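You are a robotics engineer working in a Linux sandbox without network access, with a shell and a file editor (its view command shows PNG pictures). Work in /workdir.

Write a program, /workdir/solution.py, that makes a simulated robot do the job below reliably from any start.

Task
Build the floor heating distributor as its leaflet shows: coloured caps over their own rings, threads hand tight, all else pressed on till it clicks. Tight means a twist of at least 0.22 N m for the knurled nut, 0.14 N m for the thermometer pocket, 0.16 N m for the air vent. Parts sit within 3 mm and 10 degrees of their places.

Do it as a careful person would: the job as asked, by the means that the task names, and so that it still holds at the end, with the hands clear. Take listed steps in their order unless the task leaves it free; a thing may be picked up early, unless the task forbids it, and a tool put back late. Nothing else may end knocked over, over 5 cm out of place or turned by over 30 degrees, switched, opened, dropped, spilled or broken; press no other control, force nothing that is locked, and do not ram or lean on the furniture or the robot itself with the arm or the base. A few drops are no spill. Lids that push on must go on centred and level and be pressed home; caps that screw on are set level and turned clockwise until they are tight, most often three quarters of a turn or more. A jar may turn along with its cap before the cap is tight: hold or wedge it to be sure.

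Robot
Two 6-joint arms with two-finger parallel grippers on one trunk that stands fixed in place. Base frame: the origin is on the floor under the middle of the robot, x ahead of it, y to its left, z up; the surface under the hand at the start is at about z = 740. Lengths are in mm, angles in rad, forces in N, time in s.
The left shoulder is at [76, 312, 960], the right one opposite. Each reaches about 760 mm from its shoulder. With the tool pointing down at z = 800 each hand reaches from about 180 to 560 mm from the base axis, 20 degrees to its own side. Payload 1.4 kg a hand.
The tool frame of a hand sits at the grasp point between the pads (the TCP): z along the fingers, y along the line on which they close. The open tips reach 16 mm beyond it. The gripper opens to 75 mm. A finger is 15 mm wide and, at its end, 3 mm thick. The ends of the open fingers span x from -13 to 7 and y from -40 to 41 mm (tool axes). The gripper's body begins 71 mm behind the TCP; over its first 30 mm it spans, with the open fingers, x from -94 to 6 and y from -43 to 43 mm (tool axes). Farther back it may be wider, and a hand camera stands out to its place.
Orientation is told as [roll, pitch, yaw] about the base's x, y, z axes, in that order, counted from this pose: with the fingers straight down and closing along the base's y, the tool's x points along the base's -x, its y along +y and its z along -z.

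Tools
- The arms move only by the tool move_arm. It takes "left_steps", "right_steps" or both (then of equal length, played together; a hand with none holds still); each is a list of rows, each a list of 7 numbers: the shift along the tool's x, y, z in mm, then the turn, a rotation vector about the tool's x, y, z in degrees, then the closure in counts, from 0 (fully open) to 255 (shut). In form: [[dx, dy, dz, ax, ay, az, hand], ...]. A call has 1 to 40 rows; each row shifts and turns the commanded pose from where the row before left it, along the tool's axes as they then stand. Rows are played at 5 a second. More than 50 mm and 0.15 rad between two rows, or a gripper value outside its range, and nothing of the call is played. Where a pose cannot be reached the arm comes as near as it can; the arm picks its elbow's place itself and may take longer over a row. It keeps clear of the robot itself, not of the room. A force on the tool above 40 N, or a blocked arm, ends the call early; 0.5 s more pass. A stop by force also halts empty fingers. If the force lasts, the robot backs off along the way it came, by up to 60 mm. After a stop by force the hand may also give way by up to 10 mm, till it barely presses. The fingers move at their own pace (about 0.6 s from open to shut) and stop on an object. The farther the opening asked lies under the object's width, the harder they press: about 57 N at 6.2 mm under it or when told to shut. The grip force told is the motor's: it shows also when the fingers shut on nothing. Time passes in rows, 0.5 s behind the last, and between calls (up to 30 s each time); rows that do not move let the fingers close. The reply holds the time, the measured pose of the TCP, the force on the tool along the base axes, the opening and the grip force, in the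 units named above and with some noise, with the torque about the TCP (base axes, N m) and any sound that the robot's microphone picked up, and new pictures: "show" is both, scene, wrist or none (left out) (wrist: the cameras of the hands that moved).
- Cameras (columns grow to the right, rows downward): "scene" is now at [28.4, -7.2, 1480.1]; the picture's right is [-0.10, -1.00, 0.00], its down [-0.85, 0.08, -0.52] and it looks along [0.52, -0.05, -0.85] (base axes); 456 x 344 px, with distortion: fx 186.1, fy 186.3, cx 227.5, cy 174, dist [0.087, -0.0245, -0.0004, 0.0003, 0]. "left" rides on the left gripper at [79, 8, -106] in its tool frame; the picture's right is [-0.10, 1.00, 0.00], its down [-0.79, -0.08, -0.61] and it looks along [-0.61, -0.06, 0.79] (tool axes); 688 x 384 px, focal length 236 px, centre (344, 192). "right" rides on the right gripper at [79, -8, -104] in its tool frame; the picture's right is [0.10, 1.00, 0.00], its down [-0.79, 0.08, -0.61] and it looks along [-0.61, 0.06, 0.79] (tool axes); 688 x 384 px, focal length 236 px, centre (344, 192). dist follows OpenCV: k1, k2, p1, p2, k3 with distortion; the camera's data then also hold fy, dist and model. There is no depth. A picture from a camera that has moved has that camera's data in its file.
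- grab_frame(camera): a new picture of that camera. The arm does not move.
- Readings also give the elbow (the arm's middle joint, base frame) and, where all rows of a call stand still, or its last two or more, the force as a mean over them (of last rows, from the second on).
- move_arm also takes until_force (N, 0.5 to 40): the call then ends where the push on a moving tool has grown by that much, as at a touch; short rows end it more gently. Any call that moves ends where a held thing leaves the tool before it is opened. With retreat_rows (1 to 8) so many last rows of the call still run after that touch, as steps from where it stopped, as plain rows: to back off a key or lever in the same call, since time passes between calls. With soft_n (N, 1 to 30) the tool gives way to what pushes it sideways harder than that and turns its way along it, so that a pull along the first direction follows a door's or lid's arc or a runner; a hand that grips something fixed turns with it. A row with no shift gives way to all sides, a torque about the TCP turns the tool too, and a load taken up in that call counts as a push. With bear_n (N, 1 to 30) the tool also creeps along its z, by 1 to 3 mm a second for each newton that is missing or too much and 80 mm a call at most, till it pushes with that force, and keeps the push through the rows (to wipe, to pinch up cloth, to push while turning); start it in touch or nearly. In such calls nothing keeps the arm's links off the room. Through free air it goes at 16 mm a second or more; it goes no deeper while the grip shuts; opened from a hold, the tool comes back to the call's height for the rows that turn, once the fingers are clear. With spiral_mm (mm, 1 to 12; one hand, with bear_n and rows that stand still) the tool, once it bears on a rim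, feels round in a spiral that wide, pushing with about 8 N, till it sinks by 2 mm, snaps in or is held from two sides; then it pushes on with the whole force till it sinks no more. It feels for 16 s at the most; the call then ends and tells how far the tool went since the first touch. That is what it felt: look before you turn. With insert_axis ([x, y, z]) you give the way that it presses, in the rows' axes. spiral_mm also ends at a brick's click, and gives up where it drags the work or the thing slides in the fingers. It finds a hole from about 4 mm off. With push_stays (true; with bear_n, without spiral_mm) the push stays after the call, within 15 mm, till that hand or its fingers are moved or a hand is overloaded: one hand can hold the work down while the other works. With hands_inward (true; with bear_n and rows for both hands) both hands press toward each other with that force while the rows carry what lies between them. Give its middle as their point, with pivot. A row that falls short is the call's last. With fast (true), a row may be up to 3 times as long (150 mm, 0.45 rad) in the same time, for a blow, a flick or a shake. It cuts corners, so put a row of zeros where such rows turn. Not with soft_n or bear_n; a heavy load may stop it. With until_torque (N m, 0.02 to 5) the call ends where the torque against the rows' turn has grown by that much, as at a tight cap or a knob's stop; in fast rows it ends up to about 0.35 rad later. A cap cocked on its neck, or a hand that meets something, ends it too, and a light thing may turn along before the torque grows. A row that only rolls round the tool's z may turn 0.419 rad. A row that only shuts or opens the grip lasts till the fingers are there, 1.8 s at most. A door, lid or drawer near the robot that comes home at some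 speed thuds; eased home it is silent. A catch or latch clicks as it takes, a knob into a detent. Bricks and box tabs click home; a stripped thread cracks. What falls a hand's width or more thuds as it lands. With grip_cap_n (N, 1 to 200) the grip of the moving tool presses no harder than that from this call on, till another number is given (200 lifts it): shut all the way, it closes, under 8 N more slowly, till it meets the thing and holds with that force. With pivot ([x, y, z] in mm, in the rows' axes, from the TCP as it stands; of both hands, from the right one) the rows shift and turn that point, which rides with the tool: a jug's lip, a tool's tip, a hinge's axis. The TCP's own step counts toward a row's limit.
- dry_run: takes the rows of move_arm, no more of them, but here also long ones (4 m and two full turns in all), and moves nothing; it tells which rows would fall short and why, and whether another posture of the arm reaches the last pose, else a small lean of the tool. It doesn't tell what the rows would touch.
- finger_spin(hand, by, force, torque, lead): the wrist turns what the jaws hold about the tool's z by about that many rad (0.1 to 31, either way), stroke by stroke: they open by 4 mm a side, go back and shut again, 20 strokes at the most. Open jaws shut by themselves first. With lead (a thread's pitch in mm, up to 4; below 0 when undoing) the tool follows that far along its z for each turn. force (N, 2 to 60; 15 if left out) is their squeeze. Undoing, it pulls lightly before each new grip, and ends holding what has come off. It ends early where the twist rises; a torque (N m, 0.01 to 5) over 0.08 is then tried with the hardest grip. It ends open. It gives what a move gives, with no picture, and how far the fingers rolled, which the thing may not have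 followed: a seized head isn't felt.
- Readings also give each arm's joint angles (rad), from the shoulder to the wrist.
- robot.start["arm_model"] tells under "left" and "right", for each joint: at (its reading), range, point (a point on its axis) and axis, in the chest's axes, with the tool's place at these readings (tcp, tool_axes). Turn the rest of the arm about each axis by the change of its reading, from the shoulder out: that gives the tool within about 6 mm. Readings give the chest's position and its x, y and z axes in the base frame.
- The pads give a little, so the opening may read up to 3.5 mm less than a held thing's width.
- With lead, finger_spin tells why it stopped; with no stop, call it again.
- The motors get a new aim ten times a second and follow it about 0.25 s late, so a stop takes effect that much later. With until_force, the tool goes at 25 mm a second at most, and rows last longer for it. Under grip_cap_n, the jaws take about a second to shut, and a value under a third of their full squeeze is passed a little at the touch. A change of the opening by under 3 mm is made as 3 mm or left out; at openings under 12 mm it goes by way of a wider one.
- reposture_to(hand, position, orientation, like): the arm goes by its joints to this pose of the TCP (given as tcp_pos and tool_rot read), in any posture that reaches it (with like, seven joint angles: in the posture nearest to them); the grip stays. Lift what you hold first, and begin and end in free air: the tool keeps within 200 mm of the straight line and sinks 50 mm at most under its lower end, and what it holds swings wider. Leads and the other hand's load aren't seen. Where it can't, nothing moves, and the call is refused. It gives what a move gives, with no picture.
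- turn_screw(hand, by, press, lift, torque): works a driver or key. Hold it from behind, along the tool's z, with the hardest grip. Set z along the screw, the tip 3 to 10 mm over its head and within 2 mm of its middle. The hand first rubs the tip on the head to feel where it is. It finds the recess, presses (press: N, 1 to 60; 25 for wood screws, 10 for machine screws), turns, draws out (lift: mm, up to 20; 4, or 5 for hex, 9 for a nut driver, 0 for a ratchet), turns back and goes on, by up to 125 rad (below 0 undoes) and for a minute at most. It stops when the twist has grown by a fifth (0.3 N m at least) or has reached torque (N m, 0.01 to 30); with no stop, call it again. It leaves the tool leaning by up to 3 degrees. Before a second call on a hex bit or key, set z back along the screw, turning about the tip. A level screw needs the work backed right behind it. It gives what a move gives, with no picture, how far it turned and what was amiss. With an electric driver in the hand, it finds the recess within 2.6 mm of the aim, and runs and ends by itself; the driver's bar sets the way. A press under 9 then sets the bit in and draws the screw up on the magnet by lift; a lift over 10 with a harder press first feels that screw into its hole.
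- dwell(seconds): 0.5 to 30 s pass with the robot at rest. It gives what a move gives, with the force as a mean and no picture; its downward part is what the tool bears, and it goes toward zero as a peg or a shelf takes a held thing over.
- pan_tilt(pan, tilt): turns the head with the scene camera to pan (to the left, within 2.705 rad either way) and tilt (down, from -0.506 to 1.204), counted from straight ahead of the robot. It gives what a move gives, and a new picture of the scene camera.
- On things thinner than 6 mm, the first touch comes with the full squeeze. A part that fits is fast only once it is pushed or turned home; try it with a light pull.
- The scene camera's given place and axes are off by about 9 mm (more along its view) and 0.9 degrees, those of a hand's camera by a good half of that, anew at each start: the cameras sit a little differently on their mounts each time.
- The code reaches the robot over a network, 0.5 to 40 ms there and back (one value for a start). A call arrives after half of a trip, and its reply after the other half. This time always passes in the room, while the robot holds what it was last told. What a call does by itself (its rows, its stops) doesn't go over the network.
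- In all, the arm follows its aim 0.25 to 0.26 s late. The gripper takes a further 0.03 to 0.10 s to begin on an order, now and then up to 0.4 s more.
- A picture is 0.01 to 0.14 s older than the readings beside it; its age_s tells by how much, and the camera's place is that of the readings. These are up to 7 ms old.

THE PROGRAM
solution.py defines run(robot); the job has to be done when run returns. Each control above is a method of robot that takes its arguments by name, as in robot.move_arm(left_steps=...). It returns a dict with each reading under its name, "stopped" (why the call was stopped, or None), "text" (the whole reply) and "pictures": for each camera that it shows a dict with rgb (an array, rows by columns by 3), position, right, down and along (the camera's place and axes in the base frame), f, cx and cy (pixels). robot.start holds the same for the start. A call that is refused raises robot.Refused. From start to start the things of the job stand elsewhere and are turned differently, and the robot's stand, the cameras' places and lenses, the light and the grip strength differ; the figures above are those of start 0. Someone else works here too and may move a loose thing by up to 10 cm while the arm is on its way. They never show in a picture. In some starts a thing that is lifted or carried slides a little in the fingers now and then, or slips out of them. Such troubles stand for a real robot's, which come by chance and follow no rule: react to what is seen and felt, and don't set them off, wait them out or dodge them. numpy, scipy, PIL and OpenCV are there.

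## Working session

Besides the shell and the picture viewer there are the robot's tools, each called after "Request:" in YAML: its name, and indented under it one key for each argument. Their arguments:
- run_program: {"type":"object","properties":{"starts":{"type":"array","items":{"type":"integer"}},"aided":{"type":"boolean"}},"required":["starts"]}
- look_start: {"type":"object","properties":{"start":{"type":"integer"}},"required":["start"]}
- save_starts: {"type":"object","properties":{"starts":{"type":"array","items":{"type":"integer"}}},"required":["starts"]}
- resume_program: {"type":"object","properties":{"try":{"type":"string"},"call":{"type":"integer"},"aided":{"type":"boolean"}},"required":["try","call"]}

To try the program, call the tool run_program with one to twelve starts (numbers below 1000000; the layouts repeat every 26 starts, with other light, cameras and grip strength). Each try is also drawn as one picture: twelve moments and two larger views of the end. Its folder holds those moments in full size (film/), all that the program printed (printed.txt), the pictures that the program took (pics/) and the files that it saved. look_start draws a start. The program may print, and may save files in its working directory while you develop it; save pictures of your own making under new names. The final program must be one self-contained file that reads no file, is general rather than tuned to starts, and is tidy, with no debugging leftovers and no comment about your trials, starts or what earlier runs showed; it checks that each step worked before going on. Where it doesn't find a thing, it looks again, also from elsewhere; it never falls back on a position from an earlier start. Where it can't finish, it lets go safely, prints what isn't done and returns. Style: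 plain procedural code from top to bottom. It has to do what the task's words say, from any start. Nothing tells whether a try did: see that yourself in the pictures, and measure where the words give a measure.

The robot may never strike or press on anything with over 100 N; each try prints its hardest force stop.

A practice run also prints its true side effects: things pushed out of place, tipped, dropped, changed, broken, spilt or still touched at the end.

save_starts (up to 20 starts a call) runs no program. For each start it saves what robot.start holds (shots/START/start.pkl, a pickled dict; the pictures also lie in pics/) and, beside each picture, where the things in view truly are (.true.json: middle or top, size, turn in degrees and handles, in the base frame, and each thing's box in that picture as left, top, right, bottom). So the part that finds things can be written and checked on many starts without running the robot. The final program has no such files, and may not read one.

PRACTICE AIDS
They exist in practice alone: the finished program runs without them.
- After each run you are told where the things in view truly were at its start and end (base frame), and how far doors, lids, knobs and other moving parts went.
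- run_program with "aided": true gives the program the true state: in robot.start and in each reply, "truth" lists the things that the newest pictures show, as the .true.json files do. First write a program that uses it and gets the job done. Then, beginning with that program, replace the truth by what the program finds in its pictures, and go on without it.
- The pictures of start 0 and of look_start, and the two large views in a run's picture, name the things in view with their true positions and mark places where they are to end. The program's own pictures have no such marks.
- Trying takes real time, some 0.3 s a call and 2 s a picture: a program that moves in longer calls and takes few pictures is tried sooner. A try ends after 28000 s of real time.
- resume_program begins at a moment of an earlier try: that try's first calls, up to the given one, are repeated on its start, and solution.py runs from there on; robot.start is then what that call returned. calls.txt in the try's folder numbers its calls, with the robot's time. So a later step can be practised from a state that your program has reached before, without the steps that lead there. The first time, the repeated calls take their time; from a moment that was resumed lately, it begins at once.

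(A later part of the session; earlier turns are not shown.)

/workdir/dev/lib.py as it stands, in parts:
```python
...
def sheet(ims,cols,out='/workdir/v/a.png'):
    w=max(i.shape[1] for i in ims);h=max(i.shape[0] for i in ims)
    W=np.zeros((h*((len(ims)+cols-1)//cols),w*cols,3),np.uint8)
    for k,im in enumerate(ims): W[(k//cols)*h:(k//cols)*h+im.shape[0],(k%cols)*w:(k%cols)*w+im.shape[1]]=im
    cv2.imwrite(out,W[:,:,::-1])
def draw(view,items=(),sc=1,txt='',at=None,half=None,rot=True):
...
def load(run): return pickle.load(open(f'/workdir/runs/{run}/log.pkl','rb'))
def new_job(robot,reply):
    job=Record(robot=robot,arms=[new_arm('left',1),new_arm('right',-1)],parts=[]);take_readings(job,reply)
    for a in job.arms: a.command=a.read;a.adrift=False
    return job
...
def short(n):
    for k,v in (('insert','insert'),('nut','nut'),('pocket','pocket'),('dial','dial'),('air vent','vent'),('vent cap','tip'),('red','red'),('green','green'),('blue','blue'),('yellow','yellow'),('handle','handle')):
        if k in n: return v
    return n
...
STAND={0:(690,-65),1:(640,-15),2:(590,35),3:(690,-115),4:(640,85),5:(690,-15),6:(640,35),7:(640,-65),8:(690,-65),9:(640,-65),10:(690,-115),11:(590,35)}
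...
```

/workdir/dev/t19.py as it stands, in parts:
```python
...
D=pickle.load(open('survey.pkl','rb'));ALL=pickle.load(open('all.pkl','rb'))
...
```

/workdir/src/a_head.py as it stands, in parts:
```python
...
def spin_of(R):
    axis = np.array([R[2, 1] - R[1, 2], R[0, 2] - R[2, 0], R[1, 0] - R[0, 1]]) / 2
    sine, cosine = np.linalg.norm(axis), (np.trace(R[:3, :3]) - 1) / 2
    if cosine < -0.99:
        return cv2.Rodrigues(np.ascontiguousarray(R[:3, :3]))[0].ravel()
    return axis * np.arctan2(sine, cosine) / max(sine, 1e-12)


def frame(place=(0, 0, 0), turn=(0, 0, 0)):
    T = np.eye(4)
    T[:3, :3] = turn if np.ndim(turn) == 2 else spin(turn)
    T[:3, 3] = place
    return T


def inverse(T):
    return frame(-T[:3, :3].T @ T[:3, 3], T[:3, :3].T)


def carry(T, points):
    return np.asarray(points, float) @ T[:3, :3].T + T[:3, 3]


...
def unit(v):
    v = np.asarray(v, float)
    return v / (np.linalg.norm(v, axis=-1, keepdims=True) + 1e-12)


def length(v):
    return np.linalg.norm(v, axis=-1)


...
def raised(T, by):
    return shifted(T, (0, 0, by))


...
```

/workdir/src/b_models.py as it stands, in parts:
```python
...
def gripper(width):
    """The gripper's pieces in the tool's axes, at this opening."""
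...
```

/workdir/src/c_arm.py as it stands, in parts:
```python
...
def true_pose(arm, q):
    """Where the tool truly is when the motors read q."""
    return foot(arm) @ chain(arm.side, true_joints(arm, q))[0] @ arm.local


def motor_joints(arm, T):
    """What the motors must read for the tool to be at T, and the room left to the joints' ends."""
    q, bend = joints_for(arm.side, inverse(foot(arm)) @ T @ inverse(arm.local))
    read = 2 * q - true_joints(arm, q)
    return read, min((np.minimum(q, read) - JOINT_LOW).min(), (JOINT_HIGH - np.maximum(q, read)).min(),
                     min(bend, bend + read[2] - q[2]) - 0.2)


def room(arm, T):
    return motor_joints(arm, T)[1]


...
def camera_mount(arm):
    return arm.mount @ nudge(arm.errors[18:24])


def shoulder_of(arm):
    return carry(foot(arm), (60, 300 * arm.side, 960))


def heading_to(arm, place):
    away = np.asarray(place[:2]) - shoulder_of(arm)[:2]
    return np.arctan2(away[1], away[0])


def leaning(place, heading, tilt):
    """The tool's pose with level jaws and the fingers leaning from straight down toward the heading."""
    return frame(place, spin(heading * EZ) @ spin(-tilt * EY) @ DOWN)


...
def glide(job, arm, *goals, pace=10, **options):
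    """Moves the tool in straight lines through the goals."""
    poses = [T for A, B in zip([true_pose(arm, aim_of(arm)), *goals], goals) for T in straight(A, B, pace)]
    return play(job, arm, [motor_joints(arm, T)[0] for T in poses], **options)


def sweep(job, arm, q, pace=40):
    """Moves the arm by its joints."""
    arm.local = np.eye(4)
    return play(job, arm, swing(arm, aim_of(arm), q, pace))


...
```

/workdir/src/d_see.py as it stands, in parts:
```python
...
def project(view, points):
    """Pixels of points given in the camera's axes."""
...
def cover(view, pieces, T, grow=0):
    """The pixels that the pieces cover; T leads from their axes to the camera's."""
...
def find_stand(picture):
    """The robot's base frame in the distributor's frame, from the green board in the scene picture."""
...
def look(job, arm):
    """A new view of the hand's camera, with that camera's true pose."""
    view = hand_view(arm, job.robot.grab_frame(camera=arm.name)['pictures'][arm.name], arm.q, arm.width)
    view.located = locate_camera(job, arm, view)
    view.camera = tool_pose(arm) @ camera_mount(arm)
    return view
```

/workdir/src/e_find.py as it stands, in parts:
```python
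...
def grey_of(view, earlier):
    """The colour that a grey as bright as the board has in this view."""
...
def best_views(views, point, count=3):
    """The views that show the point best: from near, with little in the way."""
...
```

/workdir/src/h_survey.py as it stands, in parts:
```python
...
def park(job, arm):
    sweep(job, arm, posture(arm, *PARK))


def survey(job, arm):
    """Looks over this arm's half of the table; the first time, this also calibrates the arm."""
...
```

```bash
cd /workdir/dev; cat > rec.py <<'E'
import pickle,sys,time,numpy as np
class Rec:
    """logs every call, without the pixels"""
    def __init__(s,robot,verbose=False):
        s.r=robot;s.start=robot.start;s.Refused=robot.Refused;s.n=0;s.last=robot.start;s.f=open('log.pkl','wb');s.put('start',{},robot.start);s.truth=[];s.time=0
    def put(s,n,kw,r):
        r=dict(r);r['pictures']={c:{k:v for k,v in p.items() if k!='rgb'} for c,p in r.get('pictures',{}).items()};pickle.dump((n,kw,r),s.f);s.f.flush()
    def note(s,tag,x): pickle.dump(('note',tag,x),s.f);s.f.flush()
    def __getattr__(s,n):
        def f(**kw):
            r=getattr(s.r,n)(**kw);s.n+=1;s.put(n,kw,r);s.last=r;s.time=r.get('time_s',s.time)
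            if n=='grab_frame': s.truth=r.get('truth',[])
            return r
        return f
def read_log(run):
    f=open(f'/workdir/runs/{run}/log.pkl','rb');out=[]
    while True:
        try: out.append(pickle.load(f))
        except (EOFError,pickle.UnpicklingError): return out
E
cat > /workdir/solution.py <<'E'
import sys; sys.path.insert(0,'/workdir/dev')
from lib import *
from rec import Rec
def pose_of(p): return p.pose
import lib; lib.pose_of=pose_of
def keep(v,arm):
    return Record(rgb=v.rgb,masked=None,focal=v.focal,centre=v.centre,dist=None,camera=v.camera,mount=arm.mount,q=v.q,name=arm.name)
def run(robot):
    sys.stdout=open('out.txt','w');robot=Rec(robot);job=new_job(robot,robot.start);t0=time.time()
    stand=find_stand(robot.start['pictures']['scene']);print(inverse(stand)[:3,3],spin_of(stand)/DEG)
    off=np.round((inverse(stand)[:2,3]-(40,35))/50)*50+(40,35);print(off)
    for a in job.arms: a.stand=stand;park(job,a)
    out=[];close=[];truth={}
    g=robot.r.grab_frame
    def spy(**kw):
        r=g(**kw)
        for t in r.get('truth',[]): truth[t['name'],tuple(t['centre'])]=t
        return r
    class R2:
        Refused=robot.Refused;grab_frame=staticmethod(spy);move_arm=robot.r.move_arm
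    robot.r=R2
    for a in job.arms:
        V=survey(job,a)
        for v in V: v.slopes=None
        for x,y,z,heading,tilt,roll in CLOSE_VIEWS:
            place=np.array([x,y*a.side,z],float)
            while True:
                T=leaning(place,heading_to(a,place)+heading*a.side*DEG,tilt*DEG)@frame(turn=roll*DEG*EZ)
                if room(a,T)>0.08: break
                place[:2]-=15*unit(place[:2]-shoulder_of(a)[:2])
            sweep(job,a,motor_joints(a,T)[0]);v=look(job,a);v.slopes=None;V.append(v)
        a.local=np.eye(4)
        for v in V: v.camera=true_pose(a,v.q)@camera_mount(a);out.append(keep(v,a))
        print(a.name,[round(getattr(v,'fit',0),2) for v in V],a.agreed,flush=True)
        for t in list(truth.values()):
            n=short(t['name']);P=np.array(t['centre'])-(*off,749)
            if n in (('dial','pocket') if a.side>0 else ('tip','handle')):
                for tilt,up in ((46,50),(12,80)):
                    T=leaning(P+up*EZ+(25 if n=='dial' else 0)*EZ,heading_to(a,P),tilt*DEG)
                    if room(a,T)>.03 and (tilt==46 or n in('tip','handle')):
                        sweep(job,a,motor_joints(a,raised(T,135-T[2,3]))[0]);glide(job,a,T,pace=20);v=look(job,a);c=keep(v,a);c.what=n;c.located=v.located;close.append(c);glide(job,a,raised(T,135-T[2,3]),pace=25,rest=0)
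        park(job,a)
    pickle.dump((out,close,list(truth.values()),off,[{k:v for k,v in vars(a).items()} for a in job.arms]),open('views.pkl','wb'));print(robot.time,time.time()-t0,flush=True)
E
```

```text
(no output)
```

Request:
run_program:
  starts: [12,13,14,15,16,17,18,19,20,21,22,24]
  aided: true

```text
start 12: the program ran to its end; ended at 82 s after 72 calls; force stops 0; side effects: none; picture: runs/017_start12/film.png
truly, at the start (base frame, mm): valve insert middle [449.0, 340.0, 770.0], turned -38.0 degrees; valve insert middle [527.0, 215.0, 779.0], turned -165.0 degrees; valve insert middle [561.0, 556.0, 770.0], turned -41.0 degrees; valve insert middle [655.0, 449.0, 779.0], turned -15.0 degrees; knurled nut middle [549.0, -345.0, 758.0], turned 171.0 degrees; knurled nut middle [473.0, -387.0, 754.0], turned 138.0 degrees; knurled nut middle [581.0, -266.0, 758.0], turned -180.0 degrees; knurled nut middle [443.0, -292.0, 749.0], turned 34.0 degrees; red valve cap middle [413.0, -7.0, 751.0], turned 49.0 degrees; yellow valve cap middle [625.0, 334.0, 760.0], turned 161.0 degrees; green valve cap middle [421.0, -81.0, 751.0], turned -86.0 degrees; blue valve cap middle [495.0, 120.0, 760.0], turned -40.0 degrees; thermometer pocket middle [420.0, 277.0, 753.0], turned 139.0 degrees; dial thermometer middle [511.0, 317.0, 771.0], turned 53.0 degrees; air vent middle [518.0, -272.0, 765.0], turned 74.0 degrees; vent cap middle [449.0, -154.0, 748.0], turned 30.0 degrees
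truly, at the end (base frame, mm): valve insert middle [449.0, 340.0, 770.0], turned -38.0 degrees; valve insert middle [527.0, 215.0, 779.0], turned -165.0 degrees; valve insert middle [561.0, 556.0, 770.0], turned -41.0 degrees; valve insert middle [655.0, 449.0, 779.0], turned -15.0 degrees; knurled nut middle [549.0, -345.0, 758.0], turned 171.0 degrees; knurled nut middle [473.0, -387.0, 754.0], turned 138.0 degrees; knurled nut middle [581.0, -266.0, 758.0], turned -180.0 degrees; knurled nut middle [443.0, -292.0, 749.0], turned 34.0 degrees; red valve cap middle [413.0, -7.0, 751.0], turned 49.0 degrees; yellow valve cap middle [625.0, 334.0, 760.0], turned 161.0 degrees; green valve cap middle [421.0, -81.0, 751.0], turned -86.0 degrees; blue valve cap middle [495.0, 120.0, 760.0], turned -40.0 degrees; thermometer pocket middle [420.0, 277.0, 753.0], turned 139.0 degrees; dial thermometer middle [511.0, 317.0, 771.0], turned 53.0 degrees; air vent middle [518.0, -272.0, 765.0], turned 74.0 degrees; vent cap middle [449.0, -154.0, 748.0], turned 30.0 degrees

start 13: the program ran to its end; ended at 72 s after 64 calls; force stops 0; side effects: none; picture: runs/017_start13/film.png
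truly, at the start (base frame, mm): valve insert middle [431.0, 321.0, 770.0], turned 4.0 degrees; valve insert middle [509.0, 82.0, 779.0], turned 60.0 degrees; valve insert middle [446.0, 384.0, 770.0], turned -15.0 degrees; valve insert middle [457.0, 68.0, 770.0], turned -69.0 degrees; knurled nut middle [411.0, -438.0, 749.0], turned -124.0 degrees; knurled nut middle [490.0, -391.0, 758.0], turned -26.0 degrees; knurled nut middle [574.0, -385.0, 758.0], turned -90.0 degrees; knurled nut middle [488.0, -497.0, 755.0], turned -164.0 degrees; red valve cap middle [536.0, 14.0, 760.0], turned 179.0 degrees; yellow valve cap middle [650.0, 305.0, 760.0], turned -157.0 degrees; green valve cap middle [505.0, -185.0, 760.0], turned -163.0 degrees; blue valve cap middle [468.0, -19.0, 757.0], turned 56.0 degrees; thermometer pocket middle [526.0, 230.0, 762.0], turned 139.0 degrees; dial thermometer middle [461.0, 241.0, 762.0], turned 44.0 degrees; air vent middle [590.0, -443.0, 765.0], turned 166.0 degrees; vent cap middle [443.0, -328.0, 748.0], turned 122.0 degrees
truly, at the end (base frame, mm): valve insert middle [431.0, 321.0, 770.0], turned 4.0 degrees; valve insert middle [509.0, 82.0, 779.0], turned 60.0 degrees; valve insert middle [446.0, 384.0, 770.0], turned -15.0 degrees; valve insert middle [457.0, 68.0, 770.0], turned -69.0 degrees; knurled nut middle [411.0, -438.0, 749.0], turned -124.0 degrees; knurled nut middle [490.0, -391.0, 758.0], turned -26.0 degrees; knurled nut middle [574.0, -385.0, 758.0], turned -90.0 degrees; knurled nut middle [488.0, -497.0, 755.0], turned -164.0 degrees; red valve cap middle [536.0, 14.0, 760.0], turned 179.0 degrees; yellow valve cap middle [650.0, 305.0, 760.0], turned -157.0 degrees; green valve cap middle [505.0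, -185.0, 760.0], turned -163.0 degrees; blue valve cap middle [468.0, -19.0, 757.0], turned 56.0 degrees; thermometer pocket middle [526.0, 230.0, 762.0], turned 139.0 degrees; dial thermometer middle [461.0, 241.0, 762.0], turned 44.0 degrees; air vent middle [590.0, -443.0, 765.0], turned 166.0 degrees; vent cap middle [443.0, -328.0, 748.0], turned 122.0 degrees

start 14: the program ran to its end; ended at 73 s after 64 calls; force stops 0; side effects: none; picture: runs/017_start14/film.png
truly, at the start (base frame, mm): valve insert middle [616.0, 469.0, 770.0], turned 23.0 degrees; valve insert middle [639.0, 276.0, 779.0], turned -106.0 degrees; valve insert middle [427.0, 319.0, 770.0], turned 176.0 degrees; valve insert middle [589.0, 516.0, 770.0], turned -85.0 degrees; knurled nut middle [421.0, -351.0, 749.0], turned -1.0 degrees; knurled nut middle [541.0, -424.0, 758.0], turned -121.0 degrees; knurled nut middle [574.0, -335.0, 758.0], turned -90.0 degrees; knurled nut middle [607.0, -434.0, 758.0], turned 37.0 degrees; red valve cap middle [363.0, -16.0, 751.0], turned -157.0 degrees; yellow valve cap middle [368.0, 173.0, 751.0], turned -131.0 degrees; green valve cap middle [433.0, -130.0, 751.0], turned 161.0 degrees; blue valve cap middle [481.0, 55.0, 760.0], turned 152.0 degrees; thermometer pocket middle [624.0, 328.0, 762.0], turned 124.0 degrees; dial thermometer middle [446.0, 427.0, 762.0], turned -75.0 degrees; air vent middle [506.0, -351.0, 765.0], turned 155.0 degrees; vent cap middle [504.0, -175.0, 757.0], turned 126.0 degrees
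truly, at the end (base frame, mm): valve insert middle [616.0, 469.0, 770.0], turned 23.0 degrees; valve insert middle [639.0, 276.0, 779.0], turned -106.0 degrees; valve insert middle [427.0, 319.0, 770.0], turned 176.0 degrees; valve insert middle [589.0, 516.0, 770.0], turned -85.0 degrees; knurled nut middle [421.0, -351.0, 749.0], turned -1.0 degrees; knurled nut middle [541.0, -424.0, 758.0], turned -121.0 degrees; knurled nut middle [574.0, -335.0, 758.0], turned -90.0 degrees; knurled nut middle [607.0, -434.0, 758.0], turned 37.0 degrees; red valve cap middle [363.0, -16.0, 751.0], turned -157.0 degrees; yellow valve cap middle [368.0, 173.0, 751.0], turned -131.0 degrees; green valve cap middle [433.0, -130.0, 751.0], turned 161.0 degrees; blue valve cap middle [481.0, 55.0, 760.0], turned 152.0 degrees; thermometer pocket middle [624.0, 328.0, 762.0], turned 124.0 degrees; dial thermometer middle [446.0, 427.0, 762.0], turned -75.0 degrees; air vent middle [506.0, -351.0, 765.0], turned 155.0 degrees; vent cap middle [504.0, -175.0, 757.0], turned 126.0 degrees

start 15: the program ran to its end; ended at 84 s after 72 calls; force stops 0; side effects: none; picture: runs/017_start15/film.png
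truly, at the start (base frame, mm): valve insert middle [528.0, 597.0, 770.0], turned 101.0 degrees; valve insert middle [418.0, 475.0, 770.0], turned 117.0 degrees; valve insert middle [420.0, 341.0, 770.0], turned 115.0 degrees; knurled nut middle [425.0, -346.0, 749.0], turned -142.0 degrees; knurled nut middle [568.0, -241.0, 758.0], turned 166.0 degrees; knurled nut middle [608.0, -120.0, 758.0], turned -178.0 degrees; knurled nut middle [587.0, -324.0, 758.0], turned -33.0 degrees; red valve cap middle [386.0, 184.0, 751.0], turned 1.0 degrees; yellow valve cap middle [535.0, 267.0, 760.0], turned 167.0 degrees; green valve cap middle [335.0, -43.0, 751.0], turned -106.0 degrees; blue valve cap middle [382.0, 94.0, 751.0], turned 145.0 degrees; thermometer pocket middle [668.0, 461.0, 762.0], turned -4.0 degrees; dial thermometer middle [440.0, 399.0, 762.0], turned 28.0 degrees; air vent middle [453.0, -229.0, 756.0], turned -118.0 degrees; vent cap middle [406.0, -158.0, 748.0], turned -175.0 degrees; butterfly handle middle [425.0, -74.0, 749.0], turned -119.0 degrees
truly, at the end (base frame, mm): valve insert middle [528.0, 597.0, 770.0], turned 101.0 degrees; valve insert middle [615.0, 512.0, 779.0], turned -33.0 degrees; valve insert middle [418.0, 475.0, 770.0], turned 117.0 degrees; valve insert middle [420.0, 341.0, 770.0], turned 115.0 degrees; knurled nut middle [425.0, -346.0, 749.0], turned -142.0 degrees; knurled nut middle [568.0, -241.0, 758.0], turned 166.0 degrees; knurled nut middle [608.0, -120.0, 758.0], turned -178.0 degrees; knurled nut middle [587.0, -324.0, 758.0], turned -33.0 degrees; red valve cap middle [386.0, 184.0, 751.0], turned 1.0 degrees; yellow valve cap middle [535.0, 267.0, 760.0], turned 167.0 degrees; green valve cap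 middle [335.0, -43.0, 751.0], turned -106.0 degrees; blue valve cap middle [382.0, 94.0, 751.0], turned 145.0 degrees; thermometer pocket middle [668.0, 461.0, 762.0], turned -4.0 degrees; dial thermometer middle [440.0, 399.0, 762.0], turned 28.0 degrees; air vent middle [453.0, -229.0, 756.0], turned -118.0 degrees; vent cap middle [406.0, -158.0, 748.0], turned -175.0 degrees

start 16: the program ran to its end; ended at 78 s after 68 calls; force stops 0; side effects: none; picture: runs/017_start16/film.png
truly, at the start (base frame, mm): valve insert middle [439.0, 403.0, 779.0], turned -29.0 degrees; valve insert middle [389.0, 319.0, 770.0], turned 105.0 degrees; valve insert middle [528.0, 441.0, 770.0], turned 147.0 degrees; knurled nut middle [297.0, -376.0, 749.0], turned 12.0 degrees; knurled nut middle [364.0, -477.0, 749.0], turned 12.0 degrees; knurled nut middle [446.0, -384.0, 758.0], turned -14.0 degrees; knurled nut middle [532.0, -496.0, 756.0], turned 75.0 degrees; red valve cap middle [320.0, -13.0, 751.0], turned 13.0 degrees; yellow valve cap middle [387.0, 143.0, 751.0], turned -166.0 degrees; green valve cap middle [379.0, -166.0, 751.0], turned -176.0 degrees; blue valve cap middle [467.0, 31.0, 760.0], turned 165.0 degrees; thermometer pocket middle [555.0, 233.0, 762.0], turned 22.0 degrees; dial thermometer middle [552.0, 302.0, 771.0], turned 108.0 degrees; air vent middle [437.0, -533.0, 756.0], turned -92.0 degrees; vent cap middle [308.0, -323.0, 748.0], turned -150.0 degrees; butterfly handle middle [410.0, -306.0, 750.0], turned 116.0 degrees
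truly, at the end (base frame, mm): valve insert middle [439.0, 403.0, 779.0], turned -29.0 degrees; valve insert middle [601.0, 381.0, 779.0], turned -15.0 degrees; valve insert middle [389.0, 319.0, 770.0], turned 105.0 degrees; valve insert middle [528.0, 441.0, 770.0], turned 147.0 degrees; knurled nut middle [297.0, -376.0, 749.0], turned 12.0 degrees; knurled nut middle [364.0, -477.0, 749.0], turned 12.0 degrees; knurled nut middle [446.0, -384.0, 758.0], turned -14.0 degrees; knurled nut middle [532.0, -496.0, 756.0], turned 75.0 degrees; red valve cap middle [320.0, -13.0, 751.0], turned 13.0 degrees; yellow valve cap middle [387.0, 143.0, 751.0], turned -166.0 degrees; green valve cap middle [379.0, -166.0, 751.0], turned -176.0 degrees; blue valve cap middle [467.0, 31.0, 760.0], turned 165.0 degrees; thermometer pocket middle [555.0, 233.0, 762.0], turned 22.0 degrees; dial thermometer middle [552.0, 302.0, 771.0], turned 108.0 degrees; air vent middle [437.0, -533.0, 756.0], turned -92.0 degrees; vent cap middle [308.0, -323.0, 748.0], turned -150.0 degrees

start 17: the program ran to its end; ended at 75 s after 64 calls; force stops 0; side effects: none; picture: runs/017_start17/film.png
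truly, at the start (base frame, mm): valve insert middle [551.0, 242.0, 779.0], turned -114.0 degrees; valve insert middle [608.0, 456.0, 770.0], turned 147.0 degrees; valve insert middle [723.0, 288.0, 779.0], turned -171.0 degrees; valve insert middle [725.0, 348.0, 779.0], turned -180.0 degrees; knurled nut middle [558.0, -459.0, 758.0], turned 88.0 degrees; knurled nut middle [452.0, -385.0, 749.0], turned -17.0 degrees; knurled nut middle [462.0, -474.0, 749.0], turned 103.0 degrees; knurled nut middle [616.0, -479.0, 758.0], turned -167.0 degrees; red valve cap middle [571.0, -14.0, 760.0], turned 11.0 degrees; yellow valve cap middle [471.0, 111.0, 751.0], turned 166.0 degrees; green valve cap middle [430.0, -214.0, 751.0], turned 25.0 degrees; blue valve cap middle [458.0, -61.0, 751.0], turned 66.0 degrees; thermometer pocket middle [511.0, 451.0, 753.0], turned -24.0 degrees; dial thermometer middle [475.0, 178.0, 762.0], turned -169.0 degrees; air vent middle [625.0, -310.0, 785.0], turned -90.0 degrees; vent cap middle [484.0, -204.0, 748.0], turned 65.0 degrees
truly, at the end (base frame, mm): valve insert middle [551.0, 242.0, 779.0], turned -114.0 degrees; valve insert middle [608.0, 456.0, 770.0], turned 147.0 degrees; valve insert middle [723.0, 288.0, 779.0], turned -171.0 degrees; valve insert middle [725.0, 348.0, 779.0], turned -180.0 degrees; knurled nut middle [558.0, -459.0, 758.0], turned 88.0 degrees; knurled nut middle [452.0, -385.0, 749.0], turned -17.0 degrees; knurled nut middle [462.0, -474.0, 749.0], turned 103.0 degrees; knurled nut middle [616.0, -479.0, 758.0], turned -167.0 degrees; red valve cap middle [571.0, -14.0, 760.0], turned 11.0 degrees; yellow valve cap middle [471.0, 111.0, 751.0], turned 166.0 degrees; green valve cap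 middle [430.0, -214.0, 751.0], turned 25.0 degrees; blue valve cap middle [458.0, -61.0, 751.0], turned 66.0 degrees; thermometer pocket middle [511.0, 451.0, 753.0], turned -24.0 degrees; dial thermometer middle [475.0, 178.0, 762.0], turned -169.0 degrees; air vent middle [625.0, -310.0, 785.0], turned -90.0 degrees; vent cap middle [484.0, -204.0, 748.0], turned 65.0 degrees

start 18: the program ran to its end; ended at 85 s after 72 calls; force stops 0; side effects: none; picture: runs/017_start18/film.png
truly, at the start (base frame, mm): valve insert middle [580.0, 380.0, 779.0], turned 19.0 degrees; valve insert middle [409.0, 475.0, 770.0], turned 179.0 degrees; valve insert middle [591.0, 553.0, 779.0], turned 147.0 degrees; valve insert middle [451.0, 398.0, 779.0], turned -134.0 degrees; knurled nut middle [457.0, -235.0, 758.0], turned -90.0 degrees; knurled nut middle [340.0, -282.0, 749.0], turned -59.0 degrees; knurled nut middle [504.0, -293.0, 758.0], turned -148.0 degrees; knurled nut middle [558.0, -303.0, 758.0], turned -92.0 degrees; red valve cap middle [393.0, 32.0, 751.0], turned -108.0 degrees; yellow valve cap middle [384.0, 275.0, 751.0], turned 56.0 degrees; green valve cap middle [309.0, 0.0, 751.0], turned -102.0 degrees; blue valve cap middle [424.0, 122.0, 759.0], turned -48.0 degrees; thermometer pocket middle [443.0, 581.0, 753.0], turned 118.0 degrees; dial thermometer middle [622.0, 436.0, 771.0], turned 155.0 degrees; air vent middle [407.0, -252.0, 756.0], turned -97.0 degrees; vent cap middle [498.0, -137.0, 757.0], turned 59.0 degrees
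truly, at the end (base frame, mm): valve insert middle [580.0, 380.0, 779.0], turned 19.0 degrees; valve insert middle [409.0, 475.0, 770.0], turned 179.0 degrees; valve insert middle [591.0, 553.0, 779.0], turned 147.0 degrees; valve insert middle [451.0, 398.0, 779.0], turned -134.0 degrees; knurled nut middle [457.0, -235.0, 758.0], turned -90.0 degrees; knurled nut middle [340.0, -282.0, 749.0], turned -59.0 degrees; knurled nut middle [504.0, -293.0, 758.0], turned -148.0 degrees; knurled nut middle [558.0, -303.0, 758.0], turned -92.0 degrees; red valve cap middle [393.0, 32.0, 751.0], turned -108.0 degrees; yellow valve cap middle [384.0, 275.0, 751.0], turned 56.0 degrees; green valve cap middle [309.0, 0.0, 751.0], turned -102.0 degrees; blue valve cap middle [424.0, 122.0, 759.0], turned -48.0 degrees; thermometer pocket middle [443.0, 581.0, 753.0], turned 118.0 degrees; dial thermometer middle [622.0, 436.0, 771.0], turned 155.0 degrees; air vent middle [407.0, -252.0, 756.0], turned -97.0 degrees; vent cap middle [498.0, -137.0, 757.0], turned 59.0 degrees

start 19: the program ran to its end; ended at 73 s after 64 calls; force stops 0; side effects: none; picture: runs/017_start19/film.png
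truly, at the start (base frame, mm): valve insert middle [571.0, 395.0, 770.0], turned 42.0 degrees; valve insert middle [484.0, 291.0, 780.0], turned -87.0 degrees; valve insert middle [652.0, 351.0, 779.0], turned -135.0 degrees; valve insert middle [464.0, 36.0, 770.0], turned 64.0 degrees; knurled nut middle [401.0, -477.0, 749.0], turned -152.0 degrees; knurled nut middle [491.0, -550.0, 754.0], turned 0.0 degrees; knurled nut middle [574.0, -435.0, 758.0], turned -90.0 degrees; knurled nut middle [574.0, -502.0, 758.0], turned -90.0 degrees; red valve cap middle [435.0, -133.0, 751.0], turned -116.0 degrees; yellow valve cap middle [407.0, 28.0, 751.0], turned -18.0 degrees; green valve cap middle [467.0, -228.0, 757.0], turned 33.0 degrees; blue valve cap middle [528.0, -67.0, 760.0], turned -143.0 degrees; thermometer pocket middle [605.0, 245.0, 762.0], turned 123.0 degrees; dial thermometer middle [511.0, 214.0, 771.0], turned 133.0 degrees; air vent middle [613.0, -361.0, 765.0], turned -148.0 degrees; vent cap middle [506.0, -343.0, 757.0], turned 54.0 degrees
truly, at the end (base frame, mm): valve insert middle [571.0, 395.0, 770.0], turned 42.0 degrees; valve insert middle [484.0, 291.0, 780.0], turned -87.0 degrees; valve insert middle [652.0, 351.0, 779.0], turned -135.0 degrees; valve insert middle [464.0, 36.0, 770.0], turned 64.0 degrees; knurled nut middle [401.0, -477.0, 749.0], turned -152.0 degrees; knurled nut middle [491.0, -550.0, 754.0], turned 0.0 degrees; knurled nut middle [574.0, -435.0, 758.0], turned -90.0 degrees; knurled nut middle [574.0, -502.0, 758.0], turned -90.0 degrees; red valve cap middle [435.0, -133.0, 751.0], turned -116.0 degrees; yellow valve cap middle [407.0, 28.0, 751.0], turned -18.0 degrees; green valve cap middle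 [467.0, -228.0, 757.0], turned 33.0 degrees; blue valve cap middle [528.0, -67.0, 760.0], turned -143.0 degrees; thermometer pocket middle [605.0, 245.0, 762.0], turned 123.0 degrees; dial thermometer middle [511.0, 214.0, 771.0], turned 133.0 degrees; air vent middle [613.0, -361.0, 765.0], turned -148.0 degrees; vent cap middle [506.0, -343.0, 757.0], turned 54.0 degrees

start 20: the program ran to its end; ended at 84 s after 72 calls; force stops 0; side effects: none; picture: runs/017_start20/film.png
truly, at the start (base frame, mm): valve insert middle [432.0, 422.0, 770.0], turned -86.0 degrees; valve insert middle [587.0, 352.0, 779.0], turned -17.0 degrees; valve insert middle [613.0, 281.0, 779.0], turned -77.0 degrees; valve insert middle [557.0, 394.0, 779.0], turned 100.0 degrees; knurled nut middle [457.0, -385.0, 758.0], turned -90.0 degrees; knurled nut middle [422.0, -457.0, 755.0], turned -62.0 degrees; knurled nut middle [265.0, -390.0, 749.0], turned 12.0 degrees; knurled nut middle [554.0, -473.0, 758.0], turned 9.0 degrees; red valve cap middle [335.0, 5.0, 751.0], turned -53.0 degrees; yellow valve cap middle [348.0, 93.0, 751.0], turned -32.0 degrees; green valve cap middle [394.0, -188.0, 751.0], turned -143.0 degrees; blue valve cap middle [469.0, -119.0, 760.0], turned 90.0 degrees; thermometer pocket middle [413.0, 68.0, 753.0], turned -160.0 degrees; dial thermometer middle [562.0, 454.0, 762.0], turned 114.0 degrees; air vent middle [395.0, -388.0, 756.0], turned 107.0 degrees; vent cap middle [437.0, -289.0, 757.0], turned -164.0 degrees
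truly, at the end (base frame, mm): valve insert middle [432.0, 422.0, 770.0], turned -86.0 degrees; valve insert middle [587.0, 352.0, 779.0], turned -17.0 degrees; valve insert middle [613.0, 281.0, 779.0], turned -77.0 degrees; valve insert middle [557.0, 394.0, 779.0], turned 100.0 degrees; knurled nut middle [457.0, -385.0, 758.0], turned -90.0 degrees; knurled nut middle [422.0, -457.0, 755.0], turned -62.0 degrees; knurled nut middle [265.0, -390.0, 749.0], turned 12.0 degrees; knurled nut middle [554.0, -473.0, 758.0], turned 9.0 degrees; red valve cap middle [335.0, 5.0, 751.0], turned -53.0 degrees; yellow valve cap middle [348.0, 93.0, 751.0], turned -32.0 degrees; green valve cap middle [394.0, -188.0, 751.0], turned -143.0 degrees; blue valve cap middle [469.0, -119.0, 760.0], turned 90.0 degrees; thermometer pocket middle [413.0, 68.0, 753.0], turned -160.0 degrees; dial thermometer middle [562.0, 454.0, 762.0], turned 114.0 degrees; air vent middle [395.0, -388.0, 756.0], turned 107.0 degrees; vent cap middle [437.0, -289.0, 757.0], turned -164.0 degrees

start 21: the program ran to its end; ended at 86 s after 72 calls; force stops 0; side effects: none; picture: runs/017_start21/film.png
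truly, at the start (base frame, mm): valve insert middle [478.0, 521.0, 770.0], turned 58.0 degrees; valve insert middle [604.0, 541.0, 770.0], turned 31.0 degrees; valve insert middle [459.0, 419.0, 770.0], turned -14.0 degrees; valve insert middle [412.0, 273.0, 770.0], turned -62.0 degrees; knurled nut middle [342.0, -344.0, 749.0], turned 48.0 degrees; knurled nut middle [597.0, -400.0, 755.0], turned 96.0 degrees; knurled nut middle [365.0, -271.0, 749.0], turned -21.0 degrees; knurled nut middle [562.0, -285.0, 758.0], turned 123.0 degrees; red valve cap middle [400.0, 108.0, 751.0], turned -113.0 degrees; yellow valve cap middle [466.0, 334.0, 756.0], turned 166.0 degrees; green valve cap middle [532.0, -122.0, 760.0], turned -164.0 degrees; blue valve cap middle [420.0, 3.0, 751.0], turned -29.0 degrees; thermometer pocket middle [524.0, 555.0, 753.0], turned 131.0 degrees; dial thermometer middle [456.0, 159.0, 762.0], turned -44.0 degrees; air vent middle [575.0, -210.0, 785.0], turned -90.0 degrees; vent cap middle [453.0, -231.0, 748.0], turned -169.0 degrees
truly, at the end (base frame, mm): valve insert middle [478.0, 521.0, 770.0], turned 58.0 degrees; valve insert middle [604.0, 541.0, 770.0], turned 31.0 degrees; valve insert middle [459.0, 419.0, 770.0], turned -14.0 degrees; valve insert middle [412.0, 273.0, 770.0], turned -62.0 degrees; knurled nut middle [342.0, -344.0, 749.0], turned 48.0 degrees; knurled nut middle [597.0, -400.0, 755.0], turned 96.0 degrees; knurled nut middle [365.0, -271.0, 749.0], turned -21.0 degrees; knurled nut middle [562.0, -285.0, 758.0], turned 123.0 degrees; red valve cap middle [400.0, 108.0, 751.0], turned -113.0 degrees; yellow valve cap middle [466.0, 334.0, 756.0], turned 166.0 degrees; green valve cap middle [532.0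, -122.0, 760.0], turned -164.0 degrees; blue valve cap middle [420.0, 3.0, 751.0], turned -29.0 degrees; thermometer pocket middle [524.0, 555.0, 753.0], turned 131.0 degrees; dial thermometer middle [456.0, 159.0, 762.0], turned -44.0 degrees; air vent middle [575.0, -210.0, 785.0], turned -90.0 degrees; vent cap middle [453.0, -231.0, 748.0], turned -169.0 degrees

start 22: the program ran to its end; ended at 75 s after 64 calls; force stops 0; side effects: none; picture: runs/017_start22/film.png
truly, at the start (base frame, mm): valve insert middle [664.0, 276.0, 779.0], turned 172.0 degrees; valve insert middle [490.0, 375.0, 770.0], turned 172.0 degrees; valve insert middle [589.0, 145.0, 779.0], turned 136.0 degrees; valve insert middle [475.0, 149.0, 770.0], turned -95.0 degrees; knurled nut middle [439.0, -497.0, 749.0], turned 171.0 degrees; knurled nut middle [412.0, -375.0, 749.0], turned 118.0 degrees; knurled nut middle [554.0, -398.0, 758.0], turned -61.0 degrees; knurled nut middle [624.0, -452.0, 758.0], turned -90.0 degrees; red valve cap middle [447.0, -50.0, 751.0], turned -88.0 degrees; yellow valve cap middle [484.0, 94.0, 751.0], turned -8.0 degrees; green valve cap middle [560.0, -145.0, 760.0], turned -90.0 degrees; blue valve cap middle [473.0, 12.0, 751.0], turned 1.0 degrees; thermometer pocket middle [488.0, 278.0, 753.0], turned -143.0 degrees; dial thermometer middle [567.0, 86.0, 771.0], turned 104.0 degrees; air vent middle [506.0, -129.0, 756.0], turned -99.0 degrees; vent cap middle [440.0, -186.0, 748.0], turned -26.0 degrees
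truly, at the end (base frame, mm): valve insert middle [664.0, 276.0, 779.0], turned 172.0 degrees; valve insert middle [490.0, 375.0, 770.0], turned 172.0 degrees; valve insert middle [589.0, 145.0, 779.0], turned 136.0 degrees; valve insert middle [475.0, 149.0, 770.0], turned -95.0 degrees; knurled nut middle [439.0, -497.0, 749.0], turned 171.0 degrees; knurled nut middle [412.0, -375.0, 749.0], turned 118.0 degrees; knurled nut middle [554.0, -398.0, 758.0], turned -61.0 degrees; knurled nut middle [624.0, -452.0, 758.0], turned -90.0 degrees; red valve cap middle [447.0, -50.0, 751.0], turned -88.0 degrees; yellow valve cap middle [484.0, 94.0, 751.0], turned -8.0 degrees; green valve cap middle [560.0, -145.0, 760.0], turned -90.0 degrees; blue valve cap middle [473.0, 12.0, 751.0], turned 1.0 degrees; thermometer pocket middle [488.0, 278.0, 753.0], turned -143.0 degrees; dial thermometer middle [567.0, 86.0, 771.0], turned 104.0 degrees; air vent middle [506.0, -129.0, 756.0], turned -99.0 degrees; vent cap middle [440.0, -186.0, 748.0], turned -26.0 degrees

start 24: the program ran to its end; ended at 83 s after 72 calls; force stops 0; side effects: none; picture: runs/017_start24/film.png
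truly, at the start (base frame, mm): valve insert middle [424.0, 230.0, 770.0], turned 101.0 degrees; valve insert middle [594.0, 388.0, 781.0], turned -59.0 degrees; valve insert middle [504.0, 353.0, 779.0], turned 159.0 degrees; knurled nut middle [540.0, -278.0, 758.0], turned 94.0 degrees; knurled nut middle [594.0, -302.0, 758.0], turned -21.0 degrees; knurled nut middle [399.0, -386.0, 749.0], turned -151.0 degrees; knurled nut middle [602.0, -362.0, 758.0], turned 21.0 degrees; red valve cap middle [418.0, 53.0, 751.0], turned 140.0 degrees; yellow valve cap middle [532.0, 225.0, 760.0], turned 34.0 degrees; green valve cap middle [409.0, -77.0, 751.0], turned -109.0 degrees; blue valve cap middle [470.0, -24.0, 757.0], turned 115.0 degrees; thermometer pocket middle [655.0, 326.0, 762.0], turned -7.0 degrees; dial thermometer middle [450.0, 379.0, 762.0], turned -15.0 degrees; air vent middle [575.0, -210.0, 785.0], turned -90.0 degrees; vent cap middle [452.0, -193.0, 748.0], turned -132.0 degrees; butterfly handle middle [440.0, -254.0, 749.0], turned -130.0 degrees
truly, at the end (base frame, mm): valve insert middle [598.0, 451.0, 780.0], turned 36.0 degrees; valve insert middle [424.0, 230.0, 770.0], turned 101.0 degrees; valve insert middle [594.0, 388.0, 781.0], turned -59.0 degrees; valve insert middle [504.0, 353.0, 779.0], turned 159.0 degrees; knurled nut middle [540.0, -278.0, 758.0], turned 94.0 degrees; knurled nut middle [594.0, -302.0, 758.0], turned -21.0 degrees; knurled nut middle [399.0, -386.0, 749.0], turned -151.0 degrees; knurled nut middle [602.0, -362.0, 758.0], turned 21.0 degrees; red valve cap middle [418.0, 53.0, 751.0], turned 140.0 degrees; yellow valve cap middle [532.0, 225.0, 760.0], turned 34.0 degrees; green valve cap middle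 [409.0, -77.0, 751.0], turned -109.0 degrees; blue valve cap middle [470.0, -24.0, 757.0], turned 115.0 degrees; thermometer pocket middle [655.0, 326.0, 762.0], turned -7.0 degrees; dial thermometer middle [450.0, 379.0, 762.0], turned -15.0 degrees; air vent middle [575.0, -210.0, 785.0], turned -90.0 degrees; vent cap middle [452.0, -193.0, 748.0], turned -132.0 degrees
```

```bash
cd /workdir/runs; for d in 017_*; do echo $d $(cat $d/out.txt | tr '\n' ' '); done | cut -c1-260
cd ../dev; cat > q.py <<'E'
from lib import *
ims=[]
for s in (12,13,21,24,14,15,16,18):
    out,close,truth,off,arms=pickle.load(open(f'/workdir/runs/017_start{s}/views.pkl','rb'))
    t=[t for t in truth if short(t['name'])=='tip'][0];P=np.array(t['centre'])-(*off,749)
    for c in close:
        if c.what=='tip':
            uv=project(c,carry(inverse(c.camera),P));ims.append(draw(c.rgb,at=uv,half=30,sc=4,txt=f"{s} t{t['tilt']}"))
sheet(ims,6)
E
python3 q.py
```

```text
017_start12 [630. 40. 749.] [ 0. 0. -1.] [640. 35.] left [np.float64(0.51), np.float64(0.56), np.float64(0.52), np.float64(0.57), np.float64(0.53), np.float64(0.53), np.float64(0.53), np.float64(0.51), np.float64(0.48), np.float64(0.48), np.float64(0.51)] 10 r
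017_start13 [620. -65. 749.] [ 0. 0. -2.] [640. -65.] left [np.float64(0.4), np.float64(0.41), np.float64(0.4), np.float64(0.4), np.float64(0.35), np.float64(0.43), np.float64(0.43), np.float64(0.38), np.float64(0.37), np.float64(0.39), np.float64(0.38)] 10 ri
017_start14 [615. -25. 749.] [0. 0. 0.] [640. -15.] left [np.float64(0.43), np.float64(0.44), np.float64(0.43), np.float64(0.43), np.float64(0.41), np.float64(0.43), np.float64(0.45), np.float64(0.39), np.float64(0.4), np.float64(0.42), np.float64(0.38)] 10 ri
017_start15 [640. 85. 749.] [0. 0. 0.] [640. 85.] left [np.float64(0.52), np.float64(0.57), np.float64(0.54), np.float64(0.54), np.float64(0.52), np.float64(0.52), np.float64(0.55), np.float64(0.5), np.float64(0.47), np.float64(0.5), np.float64(0.54)] 10 right
017_start16 [585. -65. 749.] [0. 0. 1.] [590. -65.] left [np.float64(0.38), np.float64(0.36), np.float64(0.4), np.float64(0.4), np.float64(0.37), np.float64(0.43), np.float64(0.41), np.float64(0.36), np.float64(0.35), np.float64(0.36), np.float64(0.38)] 10 rig
017_start17 [685. -45. 749.] [0. 0. 0.] [690. -65.] left [np.float64(0.46), np.float64(0.49), np.float64(0.46), np.float64(0.47), np.float64(0.42), np.float64(0.45), np.float64(0.44), np.float64(0.43), np.float64(0.43), np.float64(0.4), np.float64(0.43)] 10 ri
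017_start18 [605. 85. 749.] [ 0. 0. -1.] [590. 85.] left [np.float64(0.49), np.float64(0.49), np.float64(0.51), np.float64(0.52), np.float64(0.5), np.float64(0.51), np.float64(0.5), np.float64(0.48), np.float64(0.45), np.float64(0.49), np.float64(0.49)] 10 rig
017_start19 [ 655. -135. 749.] [0. 0. 0.] [ 640. -115.] left [np.float64(0.44), np.float64(0.43), np.float64(0.41), np.float64(0.42), np.float64(0.41), np.float64(0.44), np.float64(0.44), np.float64(0.39), np.float64(0.39), np.float64(0.4), np.float64(0.42)] 1
017_start20 [575. -70. 749.] [0. 0. 0.] [590. -65.] left [np.float64(0.5), np.float64(0.49), np.float64(0.54), np.float64(0.51), np.float64(0.5), np.float64(0.55), np.float64(0.51), np.float64(0.47), np.float64(0.46), np.float64(0.43), np.float64(0.47)] 10 rig
017_start21 [635. 20. 749.] [0. 0. 0.] [640. 35.] left [np.float64(0.51), np.float64(0.54), np.float64(0.49), np.float64(0.49), np.float64(0.44), np.float64(0.46), np.float64(0.5), np.float64(0.47), np.float64(0.41), np.float64(0.46), np.float64(0.48)] 10 righ
017_start22 [680. -45. 749.] [0. 0. 0.] [690. -65.] left [np.float64(0.39), np.float64(0.4), np.float64(0.38), np.float64(0.41), np.float64(0.34), np.float64(0.36), np.float64(0.38), np.float64(0.37), np.float64(0.37), np.float64(0.38), np.float64(0.34)] 10 ri
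017_start24 [635. 35. 749.] [0. 0. 0.] [640. 35.] left [np.float64(0.49), np.float64(0.52), np.float64(0.49), np.float64(0.52), np.float64(0.49), np.float64(0.51), np.float64(0.51), np.float64(0.46), np.float64(0.44), np.float64(0.45), np.float64(0.49)] 11 rig
```

View /workdir/v/a.png

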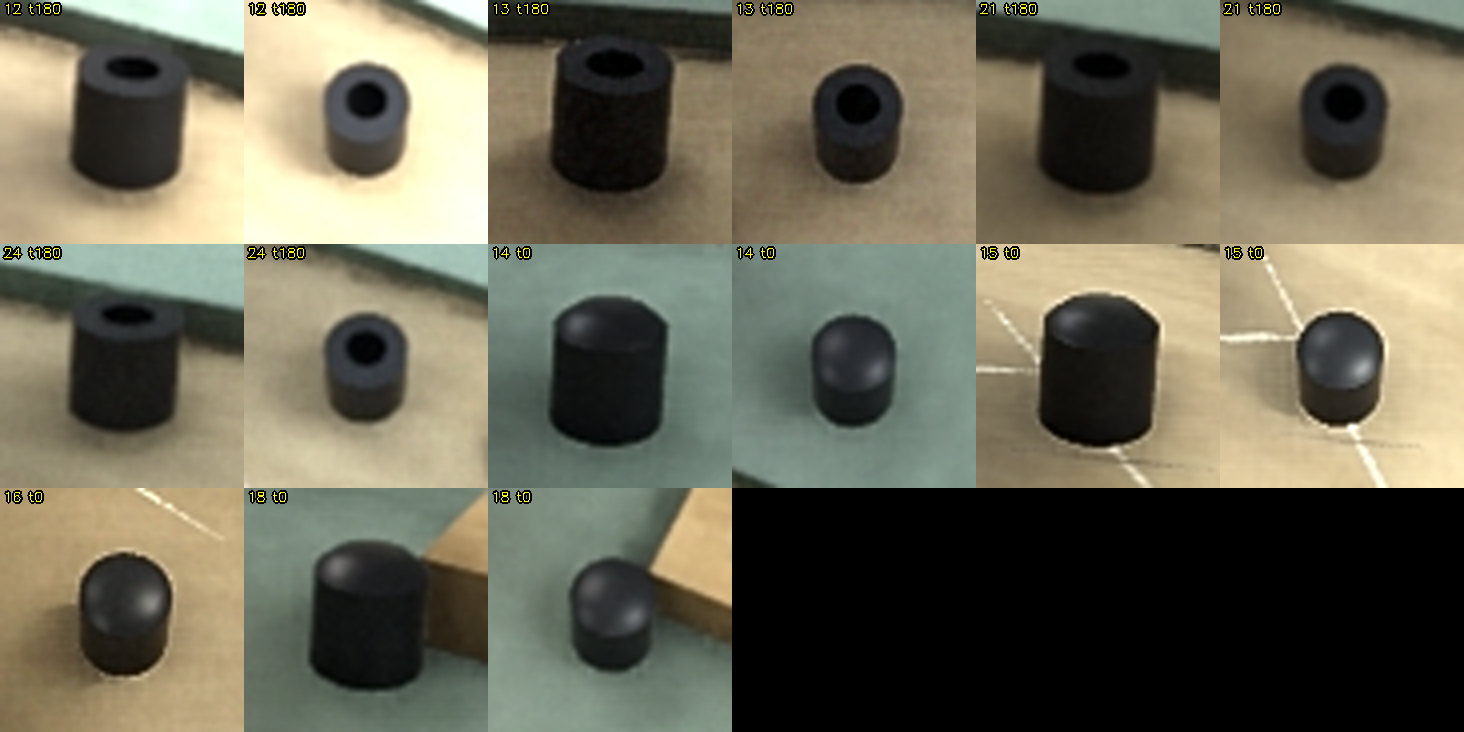

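```bash
cd /workdir/dev; cat > mkdata.py <<'E'
from t19 import *
os.makedirs('sv',exist_ok=True)
for s in [*range(23),24]:
    if s<12:
        V=[Record(rgb=c.rgb,focal=c.focal,centre=c.centre,dist=None,camera=c.camera,mount=c.mount) for c in D[s][0]];close=[];T=ALL[s];off=STAND[s];arms=load(f'009_start{s}')[2]
    else: V,close,T,off,arms=pickle.load(open(f'/workdir/runs/017_start{s}/views.pkl','rb'))
    truth=[(short(t['name']),np.array(t['centre'])-(*off,749),t['tilt'],t['yaw']) for t in T if short(t['name']) in KINDS]
    pickle.dump((V,close,truth,tuple(off),arms),open(f'sv/{s}.pkl','wb'));print(s,tuple(off),len(truth),end='; ')
E
python3 mkdata.py
cat > data.py <<'E'
from lib import *
def data(s):
    V,close,truth,off,arms=pickle.load(open(f'/workdir/dev/sv/{s}.pkl','rb'))
    V=V[:7]+V[11:18]+V[7:11]+V[18:];g=np.zeros(3)
    for v in V+close: v.masked=cover(v,gripper(75),inverse(v.mount),3);v.grey=g=grey_of(v,g)
    return V,close,truth,off,arms
ALLS=[*range(23),24]
E
cat > q.py <<'E'
from data import *
ims=[]
for s,names in ((12,('nut','red','pocket','dial')),(16,('nut','green','handle','pocket')),(21,('nut','yellow','dial','blue'))):
    V,close,truth,off,arms=data(s)
    for n in names:
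        P=[t[1] for t in truth if t[0]==n][0]
        for v in best_views(V+close,P,2):
            uv=project(v,carry(inverse(v.camera),P));ims.append(draw(v.rgb,at=uv,half=45,sc=2,txt=f"{s} {n} {length(v.camera[:3,3]-P):.0f}"))
sheet(ims,8)
E
python3 q.py
```

```text
0 (690, -65) 16; 1 (640, -15) 17; 2 (590, 35) 17; 3 (690, -115) 16; 4 (640, 85) 16; 5 (690, -15) 16; 6 (640, 35) 16; 7 (640, -65) 16; 8 (690, -65) 16; 9 (640, -65) 16; 10 (690, -115) 16; 11 (590, 35) 16; 12 (np.float64(640.0), np.float64(35.0)) 17; 13 (np.float64(640.0), np.float64(-65.0)) 16; 14 (np.float64(640.0), np.float64(-15.0)) 16; 15 (np.float64(640.0), np.float64(85.0)) 17; 16 (np.float64(590.0), np.float64(-65.0)) 17; 17 (np.float64(690.0), np.float64(-65.0)) 16; 18 (np.float64(590.0), np.float64(85.0)) 17; 19 (np.float64(640.0), np.float64(-115.0)) 16; 20 (np.float64(590.0), np.float64(-65.0)) 17; Traceback (most recent call last):
  File "/workdir/dev/mkdata.py", line 7, in <module>
    truth=[(short(t['name']),np.array(t['centre'])-(*off,749),t['tilt'],t['yaw']) for t in T if short(t['name']) in KINDS]
                                                              ~^^^^^^^^
KeyError: 'tilt'
Traceback (most recent call last):
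  File "/workdir/dev/q.py", line 4, in <module>
    V,close,truth,off,arms=data(s)
                           ~~~~^^^
  File "/workdir/dev/data.py", line 5, in data
    for v in V+close: v.masked=cover(v,gripper(75),inverse(v.mount),3);v.grey=g=grey_of(v,g)
                               ~~~~~^^^^^^^^^^^^^^^^^^^^^^^^^^^^^^^^^^
  File "/workdir/src/d_see.py", line 44, in cover
    mask = np.zeros(view.masked.shape, np.uint8)
                    ^^^^^^^^^^^^^^^^^
AttributeError: 'NoneType' object has no attribute 'shape'
```

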